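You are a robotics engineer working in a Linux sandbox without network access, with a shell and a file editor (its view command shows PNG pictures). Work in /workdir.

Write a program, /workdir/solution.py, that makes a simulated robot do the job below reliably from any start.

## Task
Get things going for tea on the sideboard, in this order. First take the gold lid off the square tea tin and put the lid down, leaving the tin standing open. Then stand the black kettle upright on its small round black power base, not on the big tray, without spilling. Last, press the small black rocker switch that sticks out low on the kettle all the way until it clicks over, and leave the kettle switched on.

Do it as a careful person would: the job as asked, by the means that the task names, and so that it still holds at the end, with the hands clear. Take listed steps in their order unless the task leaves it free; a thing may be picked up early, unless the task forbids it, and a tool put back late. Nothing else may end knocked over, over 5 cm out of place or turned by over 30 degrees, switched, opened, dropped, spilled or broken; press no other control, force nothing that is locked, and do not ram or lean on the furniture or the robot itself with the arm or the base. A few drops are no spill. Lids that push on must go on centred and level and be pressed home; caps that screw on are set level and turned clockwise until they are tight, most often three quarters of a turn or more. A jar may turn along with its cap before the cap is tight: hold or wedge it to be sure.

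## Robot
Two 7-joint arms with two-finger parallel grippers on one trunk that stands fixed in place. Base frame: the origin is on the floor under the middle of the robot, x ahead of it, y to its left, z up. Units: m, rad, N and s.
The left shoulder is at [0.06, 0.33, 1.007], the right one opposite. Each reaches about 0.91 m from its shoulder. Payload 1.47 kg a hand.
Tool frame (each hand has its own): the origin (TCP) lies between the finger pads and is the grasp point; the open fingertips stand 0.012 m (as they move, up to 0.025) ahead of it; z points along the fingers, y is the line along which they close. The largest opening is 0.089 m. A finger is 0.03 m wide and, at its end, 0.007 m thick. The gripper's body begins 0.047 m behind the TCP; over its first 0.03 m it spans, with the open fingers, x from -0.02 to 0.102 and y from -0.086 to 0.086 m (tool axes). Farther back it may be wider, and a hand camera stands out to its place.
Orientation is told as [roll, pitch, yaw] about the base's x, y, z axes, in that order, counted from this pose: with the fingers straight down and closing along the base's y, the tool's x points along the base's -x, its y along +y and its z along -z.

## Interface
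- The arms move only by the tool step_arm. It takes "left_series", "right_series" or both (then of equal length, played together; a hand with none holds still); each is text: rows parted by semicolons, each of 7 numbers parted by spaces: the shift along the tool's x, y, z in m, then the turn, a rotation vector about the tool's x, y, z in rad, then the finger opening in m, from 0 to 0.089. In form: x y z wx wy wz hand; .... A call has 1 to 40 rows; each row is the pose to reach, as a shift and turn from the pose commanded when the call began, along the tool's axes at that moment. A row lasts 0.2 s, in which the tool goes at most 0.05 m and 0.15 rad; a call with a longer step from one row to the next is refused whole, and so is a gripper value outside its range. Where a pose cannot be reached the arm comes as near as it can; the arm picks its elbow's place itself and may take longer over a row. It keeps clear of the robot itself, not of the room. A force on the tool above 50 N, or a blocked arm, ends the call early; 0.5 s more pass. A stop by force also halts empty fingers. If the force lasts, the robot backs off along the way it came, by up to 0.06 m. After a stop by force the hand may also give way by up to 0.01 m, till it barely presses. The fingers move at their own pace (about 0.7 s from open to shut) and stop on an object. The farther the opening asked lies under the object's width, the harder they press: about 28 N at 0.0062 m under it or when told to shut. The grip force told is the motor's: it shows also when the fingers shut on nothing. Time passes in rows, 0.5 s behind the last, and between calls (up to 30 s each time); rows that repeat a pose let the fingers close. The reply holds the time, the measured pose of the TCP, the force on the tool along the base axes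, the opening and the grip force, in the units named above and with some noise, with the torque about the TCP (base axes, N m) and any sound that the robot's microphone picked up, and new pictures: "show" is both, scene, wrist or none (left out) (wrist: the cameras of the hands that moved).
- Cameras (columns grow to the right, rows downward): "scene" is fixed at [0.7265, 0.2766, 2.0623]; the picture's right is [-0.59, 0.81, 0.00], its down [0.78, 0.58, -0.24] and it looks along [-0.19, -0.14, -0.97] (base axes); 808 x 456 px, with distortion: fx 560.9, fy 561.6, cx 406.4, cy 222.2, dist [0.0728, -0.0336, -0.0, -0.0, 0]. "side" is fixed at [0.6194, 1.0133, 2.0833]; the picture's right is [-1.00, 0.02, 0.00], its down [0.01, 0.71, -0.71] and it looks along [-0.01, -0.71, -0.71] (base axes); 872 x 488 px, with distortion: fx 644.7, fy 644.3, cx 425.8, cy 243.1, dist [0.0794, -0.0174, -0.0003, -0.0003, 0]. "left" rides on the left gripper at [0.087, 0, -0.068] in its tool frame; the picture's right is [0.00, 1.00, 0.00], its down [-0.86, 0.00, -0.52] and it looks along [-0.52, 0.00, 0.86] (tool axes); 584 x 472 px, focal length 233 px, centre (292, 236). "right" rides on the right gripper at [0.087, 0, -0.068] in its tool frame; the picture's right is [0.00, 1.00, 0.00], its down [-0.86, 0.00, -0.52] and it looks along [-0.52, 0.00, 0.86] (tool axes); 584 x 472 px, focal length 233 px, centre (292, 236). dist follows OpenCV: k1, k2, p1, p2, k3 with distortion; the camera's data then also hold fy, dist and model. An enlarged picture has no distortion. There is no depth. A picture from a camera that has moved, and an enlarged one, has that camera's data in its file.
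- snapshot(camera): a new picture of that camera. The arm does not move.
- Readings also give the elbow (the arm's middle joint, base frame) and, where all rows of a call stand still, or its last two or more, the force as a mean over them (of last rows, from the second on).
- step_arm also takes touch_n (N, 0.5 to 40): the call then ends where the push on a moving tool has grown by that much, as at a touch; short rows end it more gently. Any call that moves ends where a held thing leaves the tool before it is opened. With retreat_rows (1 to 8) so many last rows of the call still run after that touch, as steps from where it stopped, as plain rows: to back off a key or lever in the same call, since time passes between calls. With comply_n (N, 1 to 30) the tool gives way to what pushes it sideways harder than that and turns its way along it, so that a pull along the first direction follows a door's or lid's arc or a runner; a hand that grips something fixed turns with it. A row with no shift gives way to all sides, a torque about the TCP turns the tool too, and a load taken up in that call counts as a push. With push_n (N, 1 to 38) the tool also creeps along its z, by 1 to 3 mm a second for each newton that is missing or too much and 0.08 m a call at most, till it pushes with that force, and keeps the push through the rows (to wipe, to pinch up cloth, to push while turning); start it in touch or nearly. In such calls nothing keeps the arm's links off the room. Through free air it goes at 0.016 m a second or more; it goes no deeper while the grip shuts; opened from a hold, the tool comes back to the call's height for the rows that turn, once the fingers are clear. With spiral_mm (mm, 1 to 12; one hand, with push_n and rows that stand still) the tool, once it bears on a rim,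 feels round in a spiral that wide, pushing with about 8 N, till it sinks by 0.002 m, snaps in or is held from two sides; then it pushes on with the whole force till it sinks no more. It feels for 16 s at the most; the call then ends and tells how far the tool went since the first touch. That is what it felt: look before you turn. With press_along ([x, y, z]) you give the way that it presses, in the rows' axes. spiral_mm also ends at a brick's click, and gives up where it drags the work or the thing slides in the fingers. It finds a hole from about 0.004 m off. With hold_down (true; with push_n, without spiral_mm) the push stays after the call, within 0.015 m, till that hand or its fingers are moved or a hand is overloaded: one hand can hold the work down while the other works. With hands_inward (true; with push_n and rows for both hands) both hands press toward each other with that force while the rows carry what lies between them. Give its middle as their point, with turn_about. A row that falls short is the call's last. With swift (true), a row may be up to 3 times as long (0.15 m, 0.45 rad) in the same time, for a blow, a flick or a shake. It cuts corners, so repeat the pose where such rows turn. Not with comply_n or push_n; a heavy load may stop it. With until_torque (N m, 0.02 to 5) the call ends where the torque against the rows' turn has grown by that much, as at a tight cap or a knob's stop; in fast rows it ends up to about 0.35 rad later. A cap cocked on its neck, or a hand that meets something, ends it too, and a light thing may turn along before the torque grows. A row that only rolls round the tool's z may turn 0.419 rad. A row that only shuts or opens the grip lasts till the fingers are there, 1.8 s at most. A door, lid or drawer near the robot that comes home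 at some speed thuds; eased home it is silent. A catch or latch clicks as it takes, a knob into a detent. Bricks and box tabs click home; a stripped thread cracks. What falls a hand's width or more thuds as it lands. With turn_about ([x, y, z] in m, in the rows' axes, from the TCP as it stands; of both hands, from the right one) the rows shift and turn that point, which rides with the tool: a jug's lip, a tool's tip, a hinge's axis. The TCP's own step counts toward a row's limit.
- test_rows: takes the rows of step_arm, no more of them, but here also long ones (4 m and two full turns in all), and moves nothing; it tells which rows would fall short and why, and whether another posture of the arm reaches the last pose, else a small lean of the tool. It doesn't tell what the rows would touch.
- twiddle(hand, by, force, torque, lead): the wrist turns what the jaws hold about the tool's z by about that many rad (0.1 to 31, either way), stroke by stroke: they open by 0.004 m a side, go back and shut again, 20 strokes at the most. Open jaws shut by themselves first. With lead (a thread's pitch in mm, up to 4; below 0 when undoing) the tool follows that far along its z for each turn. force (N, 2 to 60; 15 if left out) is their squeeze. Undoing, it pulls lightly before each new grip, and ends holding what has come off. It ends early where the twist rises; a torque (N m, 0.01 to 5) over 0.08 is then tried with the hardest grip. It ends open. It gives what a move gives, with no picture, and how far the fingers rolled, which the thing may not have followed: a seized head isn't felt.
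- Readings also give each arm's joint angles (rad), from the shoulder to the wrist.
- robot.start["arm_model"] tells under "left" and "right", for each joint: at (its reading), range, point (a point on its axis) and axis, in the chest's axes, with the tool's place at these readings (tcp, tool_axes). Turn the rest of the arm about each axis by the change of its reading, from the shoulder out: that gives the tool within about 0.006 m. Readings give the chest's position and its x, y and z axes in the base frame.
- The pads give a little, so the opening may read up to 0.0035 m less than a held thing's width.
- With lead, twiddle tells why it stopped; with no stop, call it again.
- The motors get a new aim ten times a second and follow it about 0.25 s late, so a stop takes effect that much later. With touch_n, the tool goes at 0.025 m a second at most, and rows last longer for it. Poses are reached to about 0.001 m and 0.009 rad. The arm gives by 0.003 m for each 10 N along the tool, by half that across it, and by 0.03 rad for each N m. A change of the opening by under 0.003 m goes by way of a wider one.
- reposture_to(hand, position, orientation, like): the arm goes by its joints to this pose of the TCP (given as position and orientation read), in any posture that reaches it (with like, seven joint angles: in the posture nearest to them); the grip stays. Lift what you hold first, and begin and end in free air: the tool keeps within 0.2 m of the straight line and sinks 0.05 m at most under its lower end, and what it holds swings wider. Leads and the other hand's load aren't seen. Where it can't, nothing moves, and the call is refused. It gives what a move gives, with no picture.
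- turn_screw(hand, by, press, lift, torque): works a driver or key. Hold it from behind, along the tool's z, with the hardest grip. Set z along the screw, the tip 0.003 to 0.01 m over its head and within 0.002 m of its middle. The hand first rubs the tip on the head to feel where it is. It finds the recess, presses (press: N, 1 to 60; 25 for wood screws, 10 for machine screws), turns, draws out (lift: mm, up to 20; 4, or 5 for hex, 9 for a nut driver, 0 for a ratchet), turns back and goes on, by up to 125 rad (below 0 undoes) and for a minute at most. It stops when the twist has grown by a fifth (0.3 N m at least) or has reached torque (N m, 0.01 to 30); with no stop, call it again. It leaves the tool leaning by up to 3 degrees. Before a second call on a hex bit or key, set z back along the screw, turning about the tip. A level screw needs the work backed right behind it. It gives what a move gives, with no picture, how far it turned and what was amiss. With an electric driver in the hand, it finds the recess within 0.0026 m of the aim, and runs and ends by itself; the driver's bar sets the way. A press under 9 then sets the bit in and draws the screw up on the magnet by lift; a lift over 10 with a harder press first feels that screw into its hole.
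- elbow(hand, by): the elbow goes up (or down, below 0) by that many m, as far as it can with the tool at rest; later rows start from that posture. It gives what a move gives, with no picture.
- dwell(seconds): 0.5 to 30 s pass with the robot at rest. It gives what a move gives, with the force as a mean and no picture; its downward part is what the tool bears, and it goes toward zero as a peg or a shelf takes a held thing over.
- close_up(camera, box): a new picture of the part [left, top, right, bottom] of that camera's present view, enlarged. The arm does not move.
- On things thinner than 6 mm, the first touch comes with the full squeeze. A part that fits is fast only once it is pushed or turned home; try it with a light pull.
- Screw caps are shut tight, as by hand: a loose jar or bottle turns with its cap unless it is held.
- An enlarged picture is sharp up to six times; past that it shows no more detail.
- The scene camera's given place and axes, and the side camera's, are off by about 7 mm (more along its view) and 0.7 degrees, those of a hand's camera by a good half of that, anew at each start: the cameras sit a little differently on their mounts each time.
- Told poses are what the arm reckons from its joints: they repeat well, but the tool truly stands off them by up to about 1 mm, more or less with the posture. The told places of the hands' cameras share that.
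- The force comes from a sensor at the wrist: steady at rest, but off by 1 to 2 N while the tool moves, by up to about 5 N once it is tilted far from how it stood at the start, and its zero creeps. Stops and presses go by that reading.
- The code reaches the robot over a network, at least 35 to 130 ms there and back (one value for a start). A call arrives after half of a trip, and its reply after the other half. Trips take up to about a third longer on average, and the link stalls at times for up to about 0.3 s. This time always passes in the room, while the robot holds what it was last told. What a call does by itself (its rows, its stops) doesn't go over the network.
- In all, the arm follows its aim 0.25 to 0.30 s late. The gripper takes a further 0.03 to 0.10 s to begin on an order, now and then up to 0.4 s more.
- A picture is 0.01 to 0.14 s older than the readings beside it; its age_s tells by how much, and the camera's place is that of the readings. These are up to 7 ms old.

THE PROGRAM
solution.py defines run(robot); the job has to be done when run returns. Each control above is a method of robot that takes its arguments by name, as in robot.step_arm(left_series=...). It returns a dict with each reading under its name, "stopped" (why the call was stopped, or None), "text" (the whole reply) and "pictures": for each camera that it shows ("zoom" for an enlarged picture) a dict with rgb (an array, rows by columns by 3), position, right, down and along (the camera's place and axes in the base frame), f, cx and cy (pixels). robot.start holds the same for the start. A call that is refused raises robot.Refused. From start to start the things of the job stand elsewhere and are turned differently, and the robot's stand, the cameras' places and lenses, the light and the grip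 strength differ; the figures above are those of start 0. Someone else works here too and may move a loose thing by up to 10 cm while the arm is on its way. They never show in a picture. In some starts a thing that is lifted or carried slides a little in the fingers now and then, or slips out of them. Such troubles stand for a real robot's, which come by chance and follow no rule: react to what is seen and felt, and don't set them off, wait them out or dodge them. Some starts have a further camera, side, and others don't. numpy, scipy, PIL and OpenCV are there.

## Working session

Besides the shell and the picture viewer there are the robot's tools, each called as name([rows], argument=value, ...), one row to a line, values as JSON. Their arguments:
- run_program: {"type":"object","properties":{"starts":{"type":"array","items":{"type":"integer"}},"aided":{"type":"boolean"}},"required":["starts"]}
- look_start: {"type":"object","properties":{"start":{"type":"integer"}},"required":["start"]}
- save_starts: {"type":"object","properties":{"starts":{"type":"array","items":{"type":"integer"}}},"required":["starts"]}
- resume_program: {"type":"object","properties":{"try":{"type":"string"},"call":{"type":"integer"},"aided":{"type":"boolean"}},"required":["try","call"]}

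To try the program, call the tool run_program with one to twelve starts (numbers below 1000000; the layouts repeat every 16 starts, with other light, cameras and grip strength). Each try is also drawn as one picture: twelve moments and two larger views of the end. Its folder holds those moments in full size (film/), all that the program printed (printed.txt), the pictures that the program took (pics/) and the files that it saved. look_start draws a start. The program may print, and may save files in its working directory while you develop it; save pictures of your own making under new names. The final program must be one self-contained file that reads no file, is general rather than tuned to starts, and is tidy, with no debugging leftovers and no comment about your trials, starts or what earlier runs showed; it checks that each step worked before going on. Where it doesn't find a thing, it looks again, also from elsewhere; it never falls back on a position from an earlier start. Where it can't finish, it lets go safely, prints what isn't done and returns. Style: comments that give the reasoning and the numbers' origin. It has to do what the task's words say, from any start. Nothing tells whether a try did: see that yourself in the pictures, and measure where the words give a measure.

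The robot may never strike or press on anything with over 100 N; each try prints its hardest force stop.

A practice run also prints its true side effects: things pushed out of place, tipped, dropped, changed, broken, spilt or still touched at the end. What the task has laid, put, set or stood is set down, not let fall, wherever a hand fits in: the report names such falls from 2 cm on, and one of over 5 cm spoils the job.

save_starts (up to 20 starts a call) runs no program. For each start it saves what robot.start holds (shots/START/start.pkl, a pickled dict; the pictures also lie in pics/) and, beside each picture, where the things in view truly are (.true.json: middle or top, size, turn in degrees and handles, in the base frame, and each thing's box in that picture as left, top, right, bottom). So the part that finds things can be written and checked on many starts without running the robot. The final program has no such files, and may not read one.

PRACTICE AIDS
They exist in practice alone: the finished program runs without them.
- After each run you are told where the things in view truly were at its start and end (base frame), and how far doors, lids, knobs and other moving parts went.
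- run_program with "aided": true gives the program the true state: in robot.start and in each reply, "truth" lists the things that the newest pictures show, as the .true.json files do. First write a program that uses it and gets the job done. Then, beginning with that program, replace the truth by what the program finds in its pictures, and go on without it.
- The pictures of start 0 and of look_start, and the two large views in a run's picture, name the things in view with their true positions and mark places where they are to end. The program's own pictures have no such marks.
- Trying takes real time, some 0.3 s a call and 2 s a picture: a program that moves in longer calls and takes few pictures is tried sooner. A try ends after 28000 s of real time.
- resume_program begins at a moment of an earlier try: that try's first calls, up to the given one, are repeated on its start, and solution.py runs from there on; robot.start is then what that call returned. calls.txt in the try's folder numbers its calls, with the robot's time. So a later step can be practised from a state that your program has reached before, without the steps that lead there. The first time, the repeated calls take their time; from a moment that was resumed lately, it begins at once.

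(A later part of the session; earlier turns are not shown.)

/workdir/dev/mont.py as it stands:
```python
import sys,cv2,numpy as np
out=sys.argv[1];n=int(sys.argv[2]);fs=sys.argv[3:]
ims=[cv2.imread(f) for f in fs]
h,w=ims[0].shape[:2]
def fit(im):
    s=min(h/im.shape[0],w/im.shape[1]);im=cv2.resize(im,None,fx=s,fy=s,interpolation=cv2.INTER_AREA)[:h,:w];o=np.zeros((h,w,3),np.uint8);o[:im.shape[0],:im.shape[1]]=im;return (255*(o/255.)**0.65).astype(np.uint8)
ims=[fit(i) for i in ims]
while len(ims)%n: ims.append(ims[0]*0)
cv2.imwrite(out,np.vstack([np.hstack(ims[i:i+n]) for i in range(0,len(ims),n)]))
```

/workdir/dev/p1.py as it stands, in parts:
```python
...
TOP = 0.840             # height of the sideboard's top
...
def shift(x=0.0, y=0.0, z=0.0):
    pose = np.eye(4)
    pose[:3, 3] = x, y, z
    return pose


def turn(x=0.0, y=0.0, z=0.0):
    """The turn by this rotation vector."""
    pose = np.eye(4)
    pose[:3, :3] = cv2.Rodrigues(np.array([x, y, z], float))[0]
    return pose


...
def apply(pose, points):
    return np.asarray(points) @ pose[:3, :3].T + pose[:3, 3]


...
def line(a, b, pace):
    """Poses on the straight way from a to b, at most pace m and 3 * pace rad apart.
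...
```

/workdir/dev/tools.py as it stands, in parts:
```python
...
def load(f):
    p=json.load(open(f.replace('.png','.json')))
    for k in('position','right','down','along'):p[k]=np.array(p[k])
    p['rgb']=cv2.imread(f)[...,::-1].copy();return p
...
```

View /workdir/dev/a.jpg

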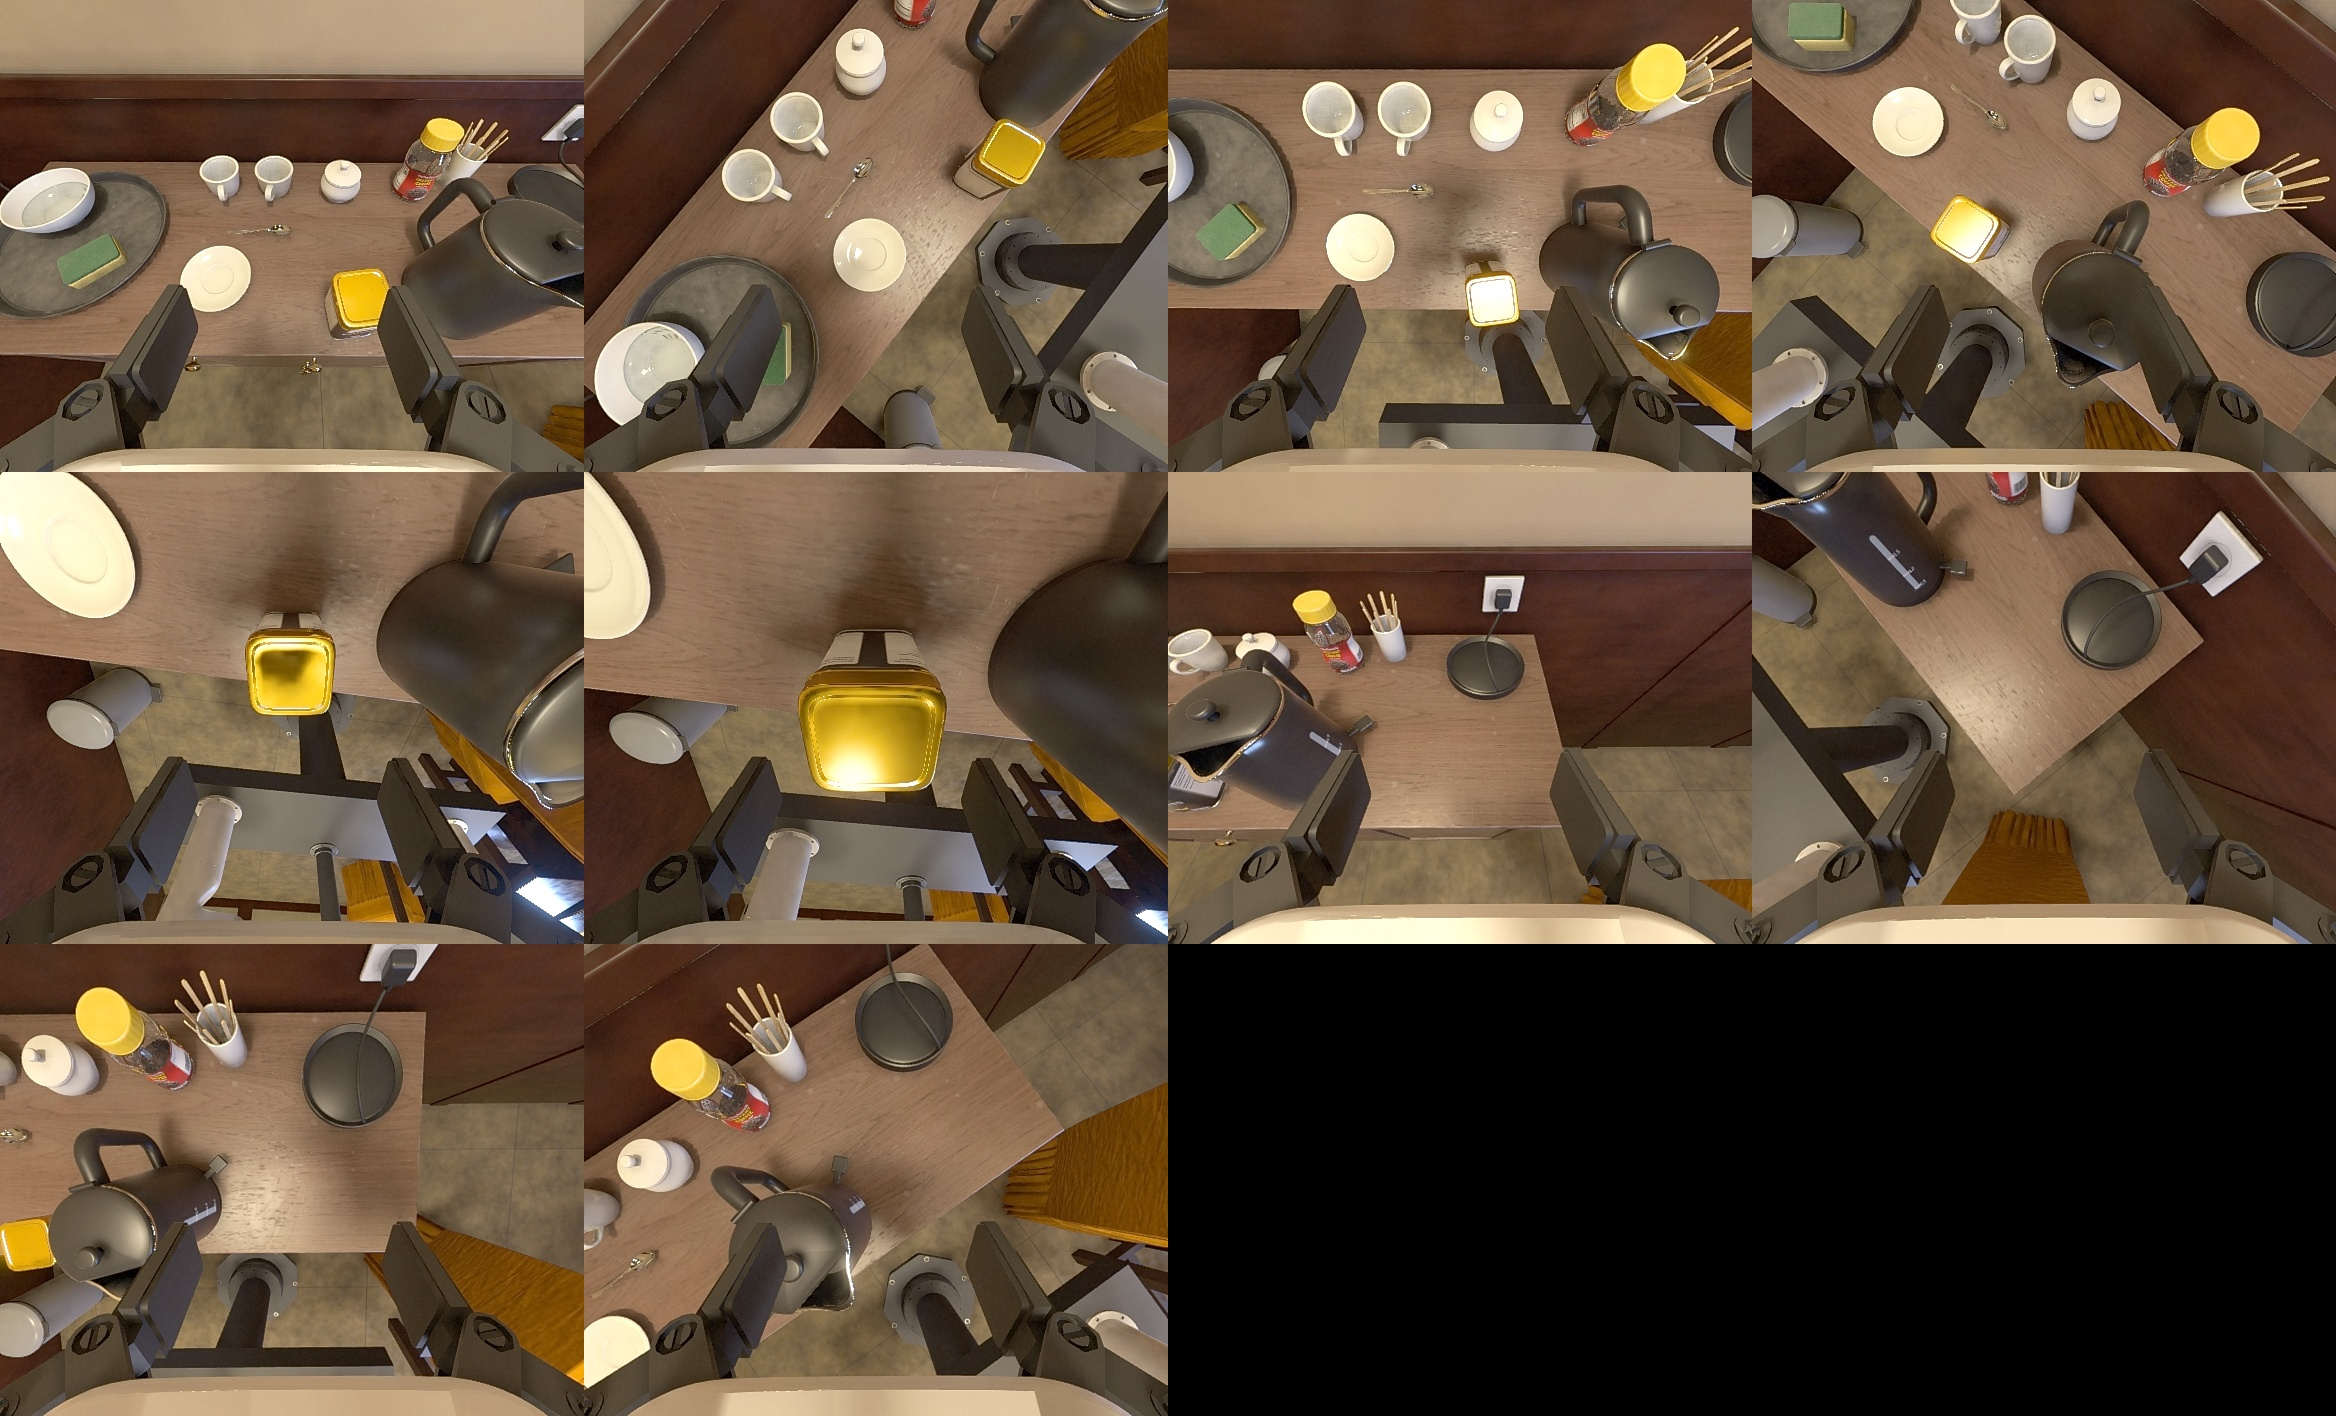

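View /workdir/start0/pics/000_scene.png

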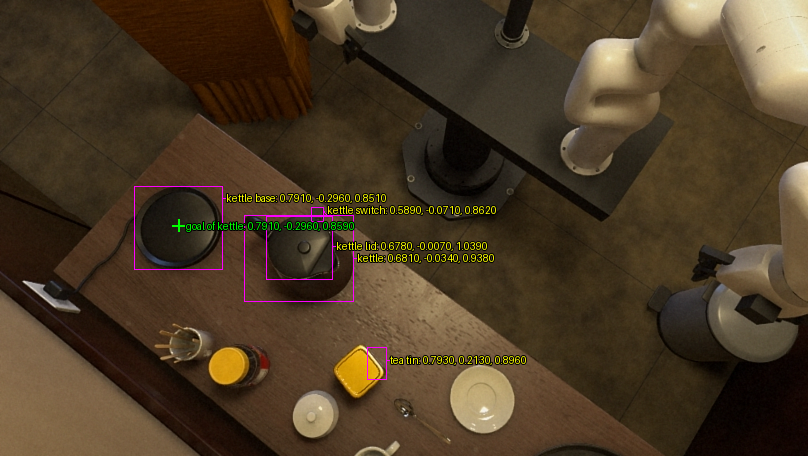

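```bash
cd /workdir; for d in runs/011_*; do ls $d/pics/*right.png | tail -1; done; ls runs/009_start10/pics/*.png runs/010_start11/pics/*.png runs/005_start10/pics/*.png| xargs -n1 basename | tr '\n' ' '; python3 dev/mont.py dev/a.jpg 4 $(for d in runs/011_start{1,4,9,14}; do ls $d/pics/*right.png | tail -1; done) $(ls runs/009_start10/pics/*right.png | grep -v 000_ | head -8)
```

```text
runs/011_start0/pics/026_right.png
runs/011_start1/pics/026_right.png
runs/011_start11/pics/026_right.png
runs/011_start12/pics/027_right.png
runs/011_start14/pics/030_right.png
runs/011_start4/pics/029_right.png
runs/011_start7/pics/026_right.png
runs/011_start9/pics/026_right.png
000_left.png 000_right.png 000_scene.png 000_side.png 002_right.png 004_zoom.png 013_right.png 016_right.png 016_scene.png 017_side.png 018_zoom.png 021_left.png 027_left.png 031_right.png 036_left.png 038_left.png 051_right.png 052_right.png 052_scene.png 054_scene.png 058_scene.png 063_scene.png 068_scene.png 072_scene.png 076_scene.png 080_right.png 080_scene.png 082_right.png 087_right.png 090_right.png 094_right.png 095_right.png 099_right.png 102_right.png 105_right.png 108_right.png 000_left.png 000_right.png 000_scene.png 000_side.png 009_right.png 009_scene.png 010_right.png 010_scene.png 012_right.png 012_scene.png 017_left.png 018_zoom.png 019_scene.png 023_scene.png 027_scene.png 031_scene.png 032_left.png 033_zoom.png 037_scene.png 041_scene.png 043_right.png 043_scene.png 044_left.png 045_zoom.png 050_right.png 052_right.png 052_scene.png 053_right.png 053_scene.png 054_right.png 055_zoom.png 072_right.png 000_left.png 000_right.png 000_scene.png 000_side.png 024_scene.png 032_right.png 032_scene.png 033_right.png 033_scene.png 036_right.png 036_scene.png 042_left.png 043_zoom.png 044_scene.png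 046_right.png 046_scene.png 047_left.png 048_zoom.png 053_right.png 055_right.png 055_scene.png 056_right.png 056_scene.png 057_right.png 058_zoom.png 075_right.png 
```

View /workdir/dev/a.jpg

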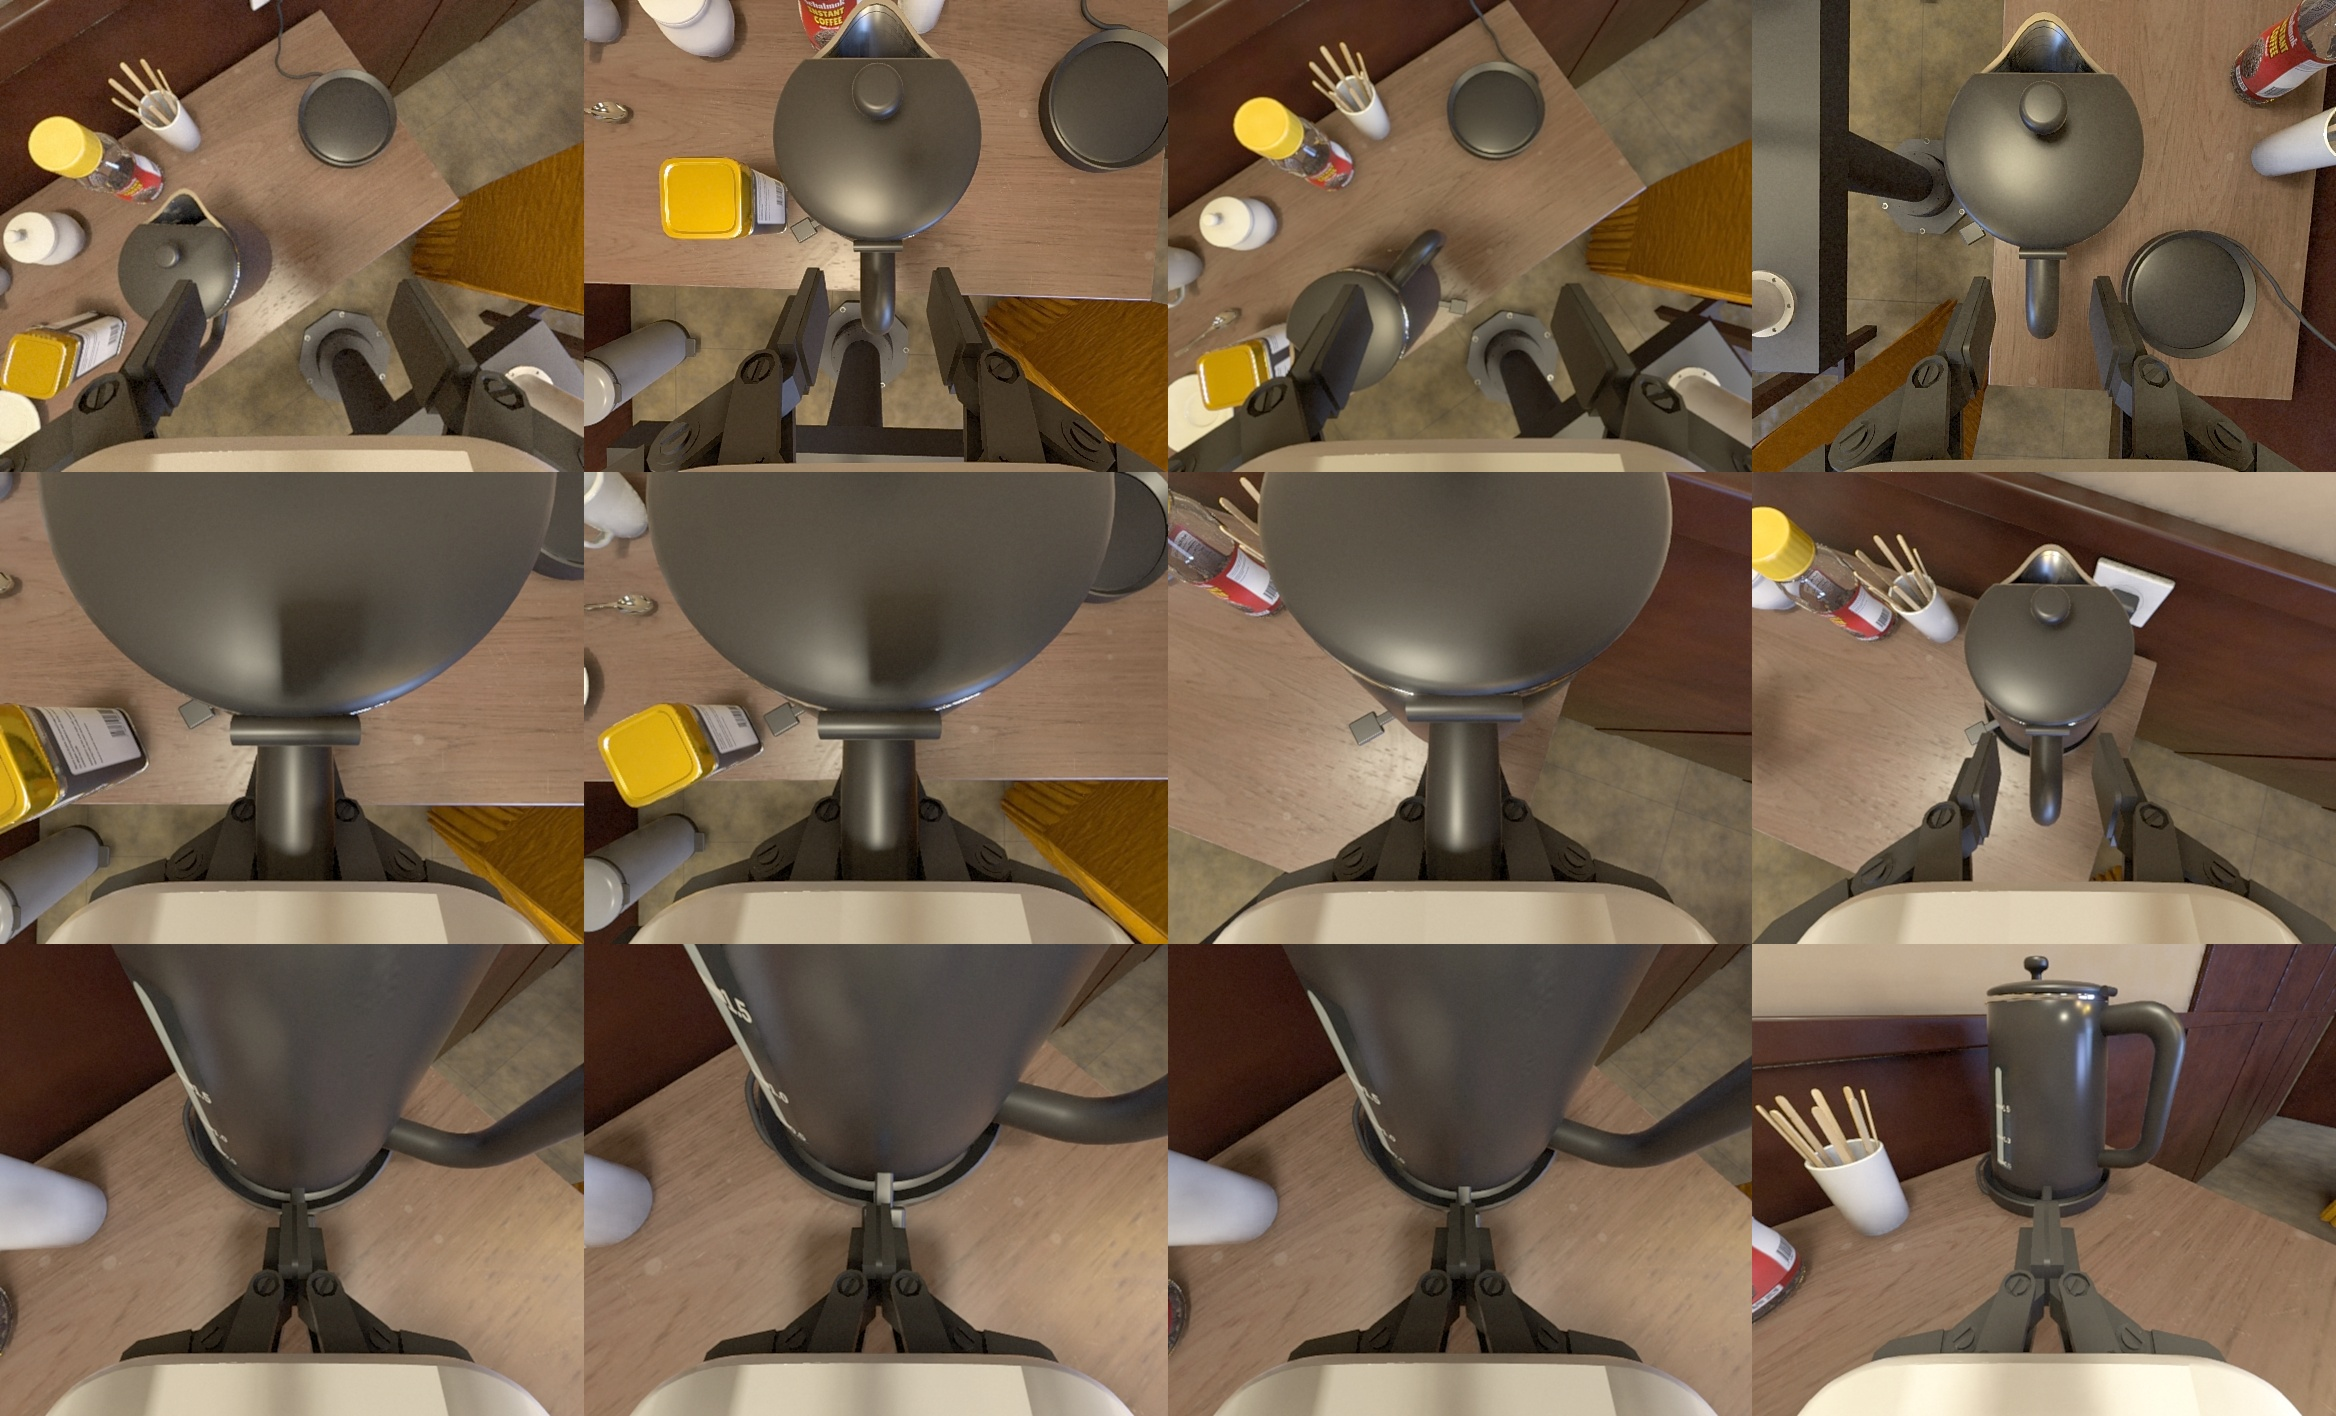

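```bash
cd /workdir; cat > dev/c1.py <<'EOF'
import sys,pickle,glob,time
exec(open('/workdir/dev/p1.py').read())
np.set_printoptions(precision=2,suppress=True,linewidth=200)
def campose(p):
    T=np.eye(4);T[:3,:3]=Rotation.from_matrix(np.c_[p['right'],p['down'],p['along']]).as_matrix();T[:3,3]=p['position'];return T
mask=np.full((472,584),255,np.uint8)
for s in(1,-1):
    cv2.fillPoly(mask,[np.array([(292+s*x,y) for x,y in[(75,262),(135,262),(292,400),(292,472),(0,472),(0,415),(110,415),(75,350)]])],0)
sift=cv2.SIFT_create(contrastThreshold=0.01)
for d in sorted(glob.glob('/workdir/runs/011_*')):
    D=pickle.load(open(d+'/data.pkl','rb'))
    if d.endswith('start0'):print({k:v for k,v in D[0]['pic'].items() if k!='rgb'})
    for side in('left','right'):
        t0=time.time()
        V=[x['pic'] for x in D if x['side']==side and x['name']=='survey']
        F=[]
        for p in V:
            g=(255*np.sqrt(cv2.cvtColor(p['rgb'],cv2.COLOR_RGB2GRAY)/255)).astype(np.uint8)
            k,de=sift.detectAndCompute(g,mask);u=np.array([q.pt for q in k])+0.25
            F.append((np.c_[(u-[p['cx'],p['cy']])/p['f'],np.ones(len(u))],de,campose(p)))
        M=[]
        for a,b in itertools.combinations(F,2):
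            m=[x for x,y in cv2.BFMatcher().knnMatch(a[1],b[1],2) if x.distance<0.75*y.distance]
            M.append((a[0][[x.queryIdx for x in m]],b[0][[x.trainIdx for x in m]],a[2],b[2]))
        def res(x):
            C=shift(*x[:3])@turn(*x[3:]);o=[]
            for a,b,A,B in M:
                A=A@C;B=B@C;ra=a@A[:3,:3].T;rb=b@B[:3,:3].T;t=B[:3,3]-A[:3,3]
                na=np.cross(t,rb)@A[:3,:3];nb=np.cross(t,ra)@B[:3,:3]
                o.append((na*a).sum(1)/np.sqrt((na[:,:2]**2+nb[:,:2]**2).sum(1))*233)
            return np.r_[np.concatenate(o),0.3*x/np.r_[[0.004]*3,[0.008]*3]]
        x=np.zeros(6)
        for fs in(2,0.3):r=least_squares(res,x,loss='cauchy',f_scale=fs,x_scale=0.001);x=r.x
        e=res(x);cov=np.linalg.inv(r.jac.T@r.jac)*0.3**2
        print(d[-7:],side,V[0]['f'],len(e),(abs(e)<1).sum(),'med %.2f %.2f'%(np.median(abs(res(0*x))),np.median(abs(e))),x*1000,np.sqrt(np.diag(cov))*1000,'%.1f'%(time.time()-t0))
EOF
python3 dev/c1.py
```

```text
{'position': array([0.48, 0.3 , 1.27]), 'right': array([ 0., -1., -0.]), 'down': array([-0.85, -0.  , -0.53]), 'along': array([ 0.53,  0.  , -0.85]), 'f': 232.6, 'cx': 292.0, 'cy': 236.0, 'age_s': 0.048}
_start0 left 232.6 379 176 med 1.78 1.68 [ 2.95 -0.97 -4.84 -5.4  -2.58  1.18] [0.45 0.63 0.76 0.79 0.43 1.7 ] 0.8
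_start0 right 232.6 261 61 med 11.45 9.68 [-12.41   2.64  -4.96  13.38  22.9    3.3 ] [0.78 0.86 1.44 1.14 0.9  3.29] 1.0
_start1 left 232.6 341 122 med 5.52 5.90 [ 2.06  0.41  1.62  4.1  -0.05 -9.13] [0.47 0.69 0.56 0.82 0.36 1.97] 0.7
_start1 right 232.6 356 109 med 7.76 8.00 [ 0.74  2.77  5.92 -1.9   0.15  2.46] [0.81 0.95 0.88 1.39 1.21 2.05] 0.9
start11 left 232.6 307 158 med 1.12 0.70 [ 2.13 -1.76  2.31 -6.64 -1.99 -3.92] [0.45 0.57 0.75 0.86 0.53 1.67] 0.5
start11 right 232.6 385 177 med 2.24 1.84 [-0.72  2.38  3.54 -3.57  1.09  7.23] [0.51 0.51 0.76 0.57 0.8  1.15] 0.6
start12 left 232.6 304 110 med 8.01 7.37 [ 4.22  2.43 -2.1  -4.87  0.22  0.88] [0.45 0.62 0.66 1.02 0.49 1.41] 0.7
start12 right 232.6 292 134 med 2.05 1.58 [-3.22  0.24  4.33  4.05 -0.4   0.19] [0.82 0.72 0.79 0.99 1.05 2.33] 0.5
start14 left 232.6 278 52 med 25.84 22.86 [ 15.79 -12.39  28.99   4.87 -16.58 -38.49] [0.7  0.89 0.78 1.57 0.25 2.59] 1.0
start14 right 232.6 309 111 med 7.44 7.51 [ 0.55 -4.47  2.28  0.71 -2.73  6.31] [0.89 0.87 0.96 1.21 1.27 1.34] 0.8
_start4 left 232.6 300 129 med 3.32 3.24 [ 0.22 -2.21 -2.41  0.8  -4.02 -3.3 ] [0.44 0.62 0.72 0.97 0.52 1.56] 0.6
_start4 right 232.6 319 170 med 1.24 0.71 [-1.22  1.46  6.55 -3.73  2.08  1.14] [0.67 0.51 0.59 0.6  1.   1.51] 0.6
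_start7 left 232.6 319 164 med 1.71 0.93 [-2.74 -0.67 -9.16 -0.07  0.07  9.29] [0.38 0.45 0.73 0.56 0.52 1.14] 0.5
_start7 right 232.6 335 188 med 1.68 0.53 [ 3.25 -2.15  0.5  -4.61  1.73 -2.91] [0.65 0.52 0.79 0.71 0.95 1.68] 0.5
_start9 left 232.6 312 62 med 31.25 31.35 [  0.38   0.09  -0.07   5.13  -2.34 -11.18] [0.67 1.03 0.81 1.82 0.69 1.8 ] 0.8
_start9 right 232.6 331 167 med 1.10 0.95 [-1.97 -0.02  1.69  1.08  5.16  6.55] [0.61 0.69 0.91 0.75 0.85 1.59] 0.5
```

```bash
cd /workdir; cat > dev/c2.py <<'EOF'
import sys,pickle,glob,time
exec(open('/workdir/dev/p1.py').read())
np.set_printoptions(precision=2,suppress=True,linewidth=200)
def campose(p):
    T=np.eye(4);T[:3,:3]=Rotation.from_matrix(np.c_[p['right'],p['down'],p['along']]).as_matrix();T[:3,3]=p['position'];return T
mask=np.full((472,584),255,np.uint8)
for s in(1,-1):
    cv2.fillPoly(mask,[np.array([(292+s*x,y) for x,y in[(75,262),(135,262),(292,400),(292,472),(0,472),(0,415),(110,415),(75,350)]])],0)
X,Y=np.meshgrid(np.arange(0.45,1.05,0.001),np.arange(-0.5,0.7,0.001))
G=np.dstack([X,Y,X*0+TOP])
OUT={}
for d in sorted(glob.glob('/workdir/runs/011_*')):
    D=pickle.load(open(d+'/data.pkl','rb'))
    for side in('left','right'):
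        V=[x['pic'] for x in D if x['side']==side]
        x=np.zeros(7)
        for it in range(3):
            C=shift(*x[:3])@turn(*x[3:6]);F=[]
            for p in V:
                q=apply(np.linalg.inv(campose(p)@C),G);n=q[...,:2]/np.maximum(q[...,2:],1e-3);u=(n*p['f']+[p['cx']-.5,p['cy']-.5]).astype(np.float32)
                g=np.log(p['rgb'].astype(np.float32).mean(2)+8)
                im=cv2.remap(g,u[...,0],u[...,1],cv2.INTER_CUBIC);m=cv2.remap(mask,u[...,0],u[...,1],0)
                im=cv2.GaussianBlur(im,(0,0),1)-cv2.GaussianBlur(im,(0,0),6)
                F.append((np.clip(im,-.06,.06),cv2.erode(m,np.ones((50,50))),n,campose(p)))
            M=[]
            for a,b in itertools.combinations(F,2):
                A=[];B=[]
                for i in range(30,1170,20):
                    for j in range(30,570,20):
                        if a[1][i,j] and b[1][i,j]:
                            c=cv2.matchTemplate(b[0][i-28:i+29,j-28:j+29],a[0][i-18:i+19,j-18:j+19],cv2.TM_CCOEFF_NORMED)
                            k,l=np.unravel_index(c.argmax(),c.shape)
                            if c[k,l]>0.6 and 0<k<20 and 0<l<20:
                                dk=k-10+0.5*(c[k-1,l]-c[k+1,l])/(c[k-1,l]+c[k+1,l]-2*c[k,l]);dl=l-10+0.5*(c[k,l-1]-c[k,l+1])/(c[k,l-1]+c[k,l+1]-2*c[k,l])
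                                A.append([*a[2][i,j],1]);B.append([ndimage.map_coordinates(b[2][i-12:i+13,j-12:j+13,z],[[12+dk],[12+dl]],order=1)[0] for z in(0,1)]+[1])
                if A:M.append((np.array(A),np.array(B),a[3],b[3]))
            def res(x):
                C=shift(*x[:3])@turn(*x[3:6]);o=[]
                def on(A,a):
                    r=a@A[:3,:3].T;return (A[:3,3]+r*(TOP+x[6]-A[2,3])/r[:,2:])[:,:2]
                for a,b,A,B in M:o.append(((on(A@C,a)-on(B@C,b))*[1000,500]).ravel())
                return np.r_[np.concatenate(o),0.3*x/np.r_[[0.004]*3,[0.008]*3,0.0002]]
            for fs in(1,0.3):r=least_squares(res,x,loss='cauchy',f_scale=fs,x_scale=0.001);x=r.x
        e=res(x);cov=np.linalg.inv(r.jac.T@r.jac)*0.3**2
        print(d[-7:],side,len(e),(abs(e)<1).sum(),'med %.2f %.2f'%(np.median(abs(res(0*x))),np.median(abs(e))),x*1000,np.sqrt(np.diag(cov))*1000)
        OUT[d.split('start')[-1],side]=x[:6]
pickle.dump(OUT,open('/workdir/dev/cal.pkl','wb'))
EOF
time python3 dev/c2.py
```

```text
_start0 left 5415 4421 med 1.00 0.30 [ 2.43 -1.09 -4.09 -4.78 -1.78  2.31  1.07] [0.07 0.05 0.05 0.09 0.15 0.13 0.04]
_start0 right 2527 2050 med 2.29 0.27 [-0.62  0.33 -3.57  9.5   9.79 -1.07 -0.33] [0.15 0.11 0.07 0.21 0.24 0.27 0.07]
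_start1 left 5449 3835 med 0.85 0.43 [ 1.24 -0.35  1.43  3.33 -0.16 -5.65  0.53] [0.06 0.07 0.07 0.13 0.15 0.14 0.05]
_start1 right 2463 1919 med 1.69 0.38 [-4.25  1.39  3.15 -3.56  8.24  6.71  0.74] [0.19 0.13 0.09 0.26 0.3  0.36 0.09]
start11 left 4615 3941 med 0.79 0.18 [ 2.9  -1.3   2.63 -5.96 -3.03 -5.15  0.09] [0.07 0.06 0.04 0.11 0.13 0.14 0.04]
start11 right 3699 3256 med 1.94 0.16 [-0.71  2.73  2.17 -2.88  1.6   6.45  0.68] [0.1  0.09 0.05 0.17 0.19 0.18 0.05]
start12 left 4711 3977 med 2.26 0.25 [ 3.45  1.07 -1.58 -5.93  1.19 -0.09  0.32] [0.07 0.07 0.03 0.14 0.12 0.14 0.04]
start12 right 3373 2787 med 1.01 0.19 [-3.82 -1.11  3.1   2.44  1.55 -0.14  0.13] [0.11 0.09 0.06 0.17 0.2  0.2  0.05]
start14 left 2929 1985 med 2.28 0.59 [-2.71 -5.43  3.7   6.83  3.63  1.96 -0.22] [0.12 0.08 0.09 0.12 0.22 0.25 0.07]
start14 right 3903 3283 med 1.84 0.22 [ 1.79 -5.07  1.77 -1.06 -4.26  5.66 -0.01] [0.07 0.06 0.06 0.12 0.12 0.11 0.04]
_start4 left 5131 3936 med 1.50 0.31 [ 0.13 -3.59 -2.19 -0.91 -4.41 -0.83  0.39] [0.08 0.07 0.04 0.14 0.14 0.15 0.05]
_start4 right 4797 4180 med 1.55 0.16 [-1.57  0.37  6.91 -4.57  3.28  0.67  0.16] [0.06 0.07 0.04 0.13 0.12 0.1  0.03]
_start7 left 5443 4208 med 2.02 0.45 [-1.86 -1.45 -9.33 -1.25 -0.52  8.   -0.21] [0.09 0.08 0.04 0.15 0.15 0.17 0.06]
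_start7 right 3699 3129 med 1.23 0.20 [ 3.91 -1.46 -0.9  -3.82  0.54 -3.36  0.33] [0.13 0.1  0.05 0.19 0.22 0.21 0.05]
_start9 left 2953 2053 med 1.90 0.45 [-1.18 -0.31 -6.4   4.37 -2.63 -0.97  0.83] [0.11 0.1  0.07 0.17 0.18 0.24 0.08]
_start9 right 4195 3270 med 0.92 0.32 [-1.83 -1.15 -0.11 -0.97  6.8   1.7   0.33] [0.13 0.09 0.07 0.18 0.22 0.22 0.06]
real	2m3.935s
user	2m10.894s
sys	0m0.870s
```

```bash
cd /workdir; ls dev; cat > dev/c3.py <<'EOF'
import sys,pickle,glob,time
exec(open('/workdir/dev/p1.py').read())
CAL=pickle.load(open('/workdir/dev/cal.pkl','rb'))
D=pickle.load(open('/workdir/runs/011_start12/data.pkl','rb'))
V=[x for x in D if x['side']=='left'];print([x['w'] for x in V],CAL['12','left'])
im=np.median([x['pic']['rgb'] for x in V],0)*0.5+0.5*np.mean([x['pic']['rgb'] for x in V],0)
im=(255*(im/255)**0.5).astype(np.uint8)[250:,:300,::-1]
im=cv2.resize(im,None,fx=5,fy=5,interpolation=cv2.INTER_CUBIC)
for i in range(0,300,20):cv2.line(im,(i*5,0),(i*5,12),(0,255,0),1);cv2.putText(im,str(i),(i*5,24),0,0.45,(0,255,0))
for i in range(260,472,20):cv2.line(im,(0,(i-250)*5),(12,(i-250)*5),(0,255,0),1);cv2.putText(im,str(i),(14,(i-250)*5),0,0.45,(0,255,0))
cv2.imwrite('/workdir/dev/a.jpg',im)
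EOF
python3 dev/c3.py
```

```text
a.jpg
b.jpg
c1.py
c2.py
cal.pkl
d1.py
e1.py
e2.py
e3.py
e4.py
e5.py
e6.py
e7.py
e8.py
lib0.py
m0.jpg
m1.jpg
mont.py
p1.py
pr.sh
summ.py
tools.py
[0.0889, 0.0889, 0.0889, 0.0889, 0.0889, 0.0889] [ 3.44669748e-03  1.06738479e-03 -1.57999784e-03 -5.93377970e-03
  1.18689891e-03 -9.00714942e-05]
```

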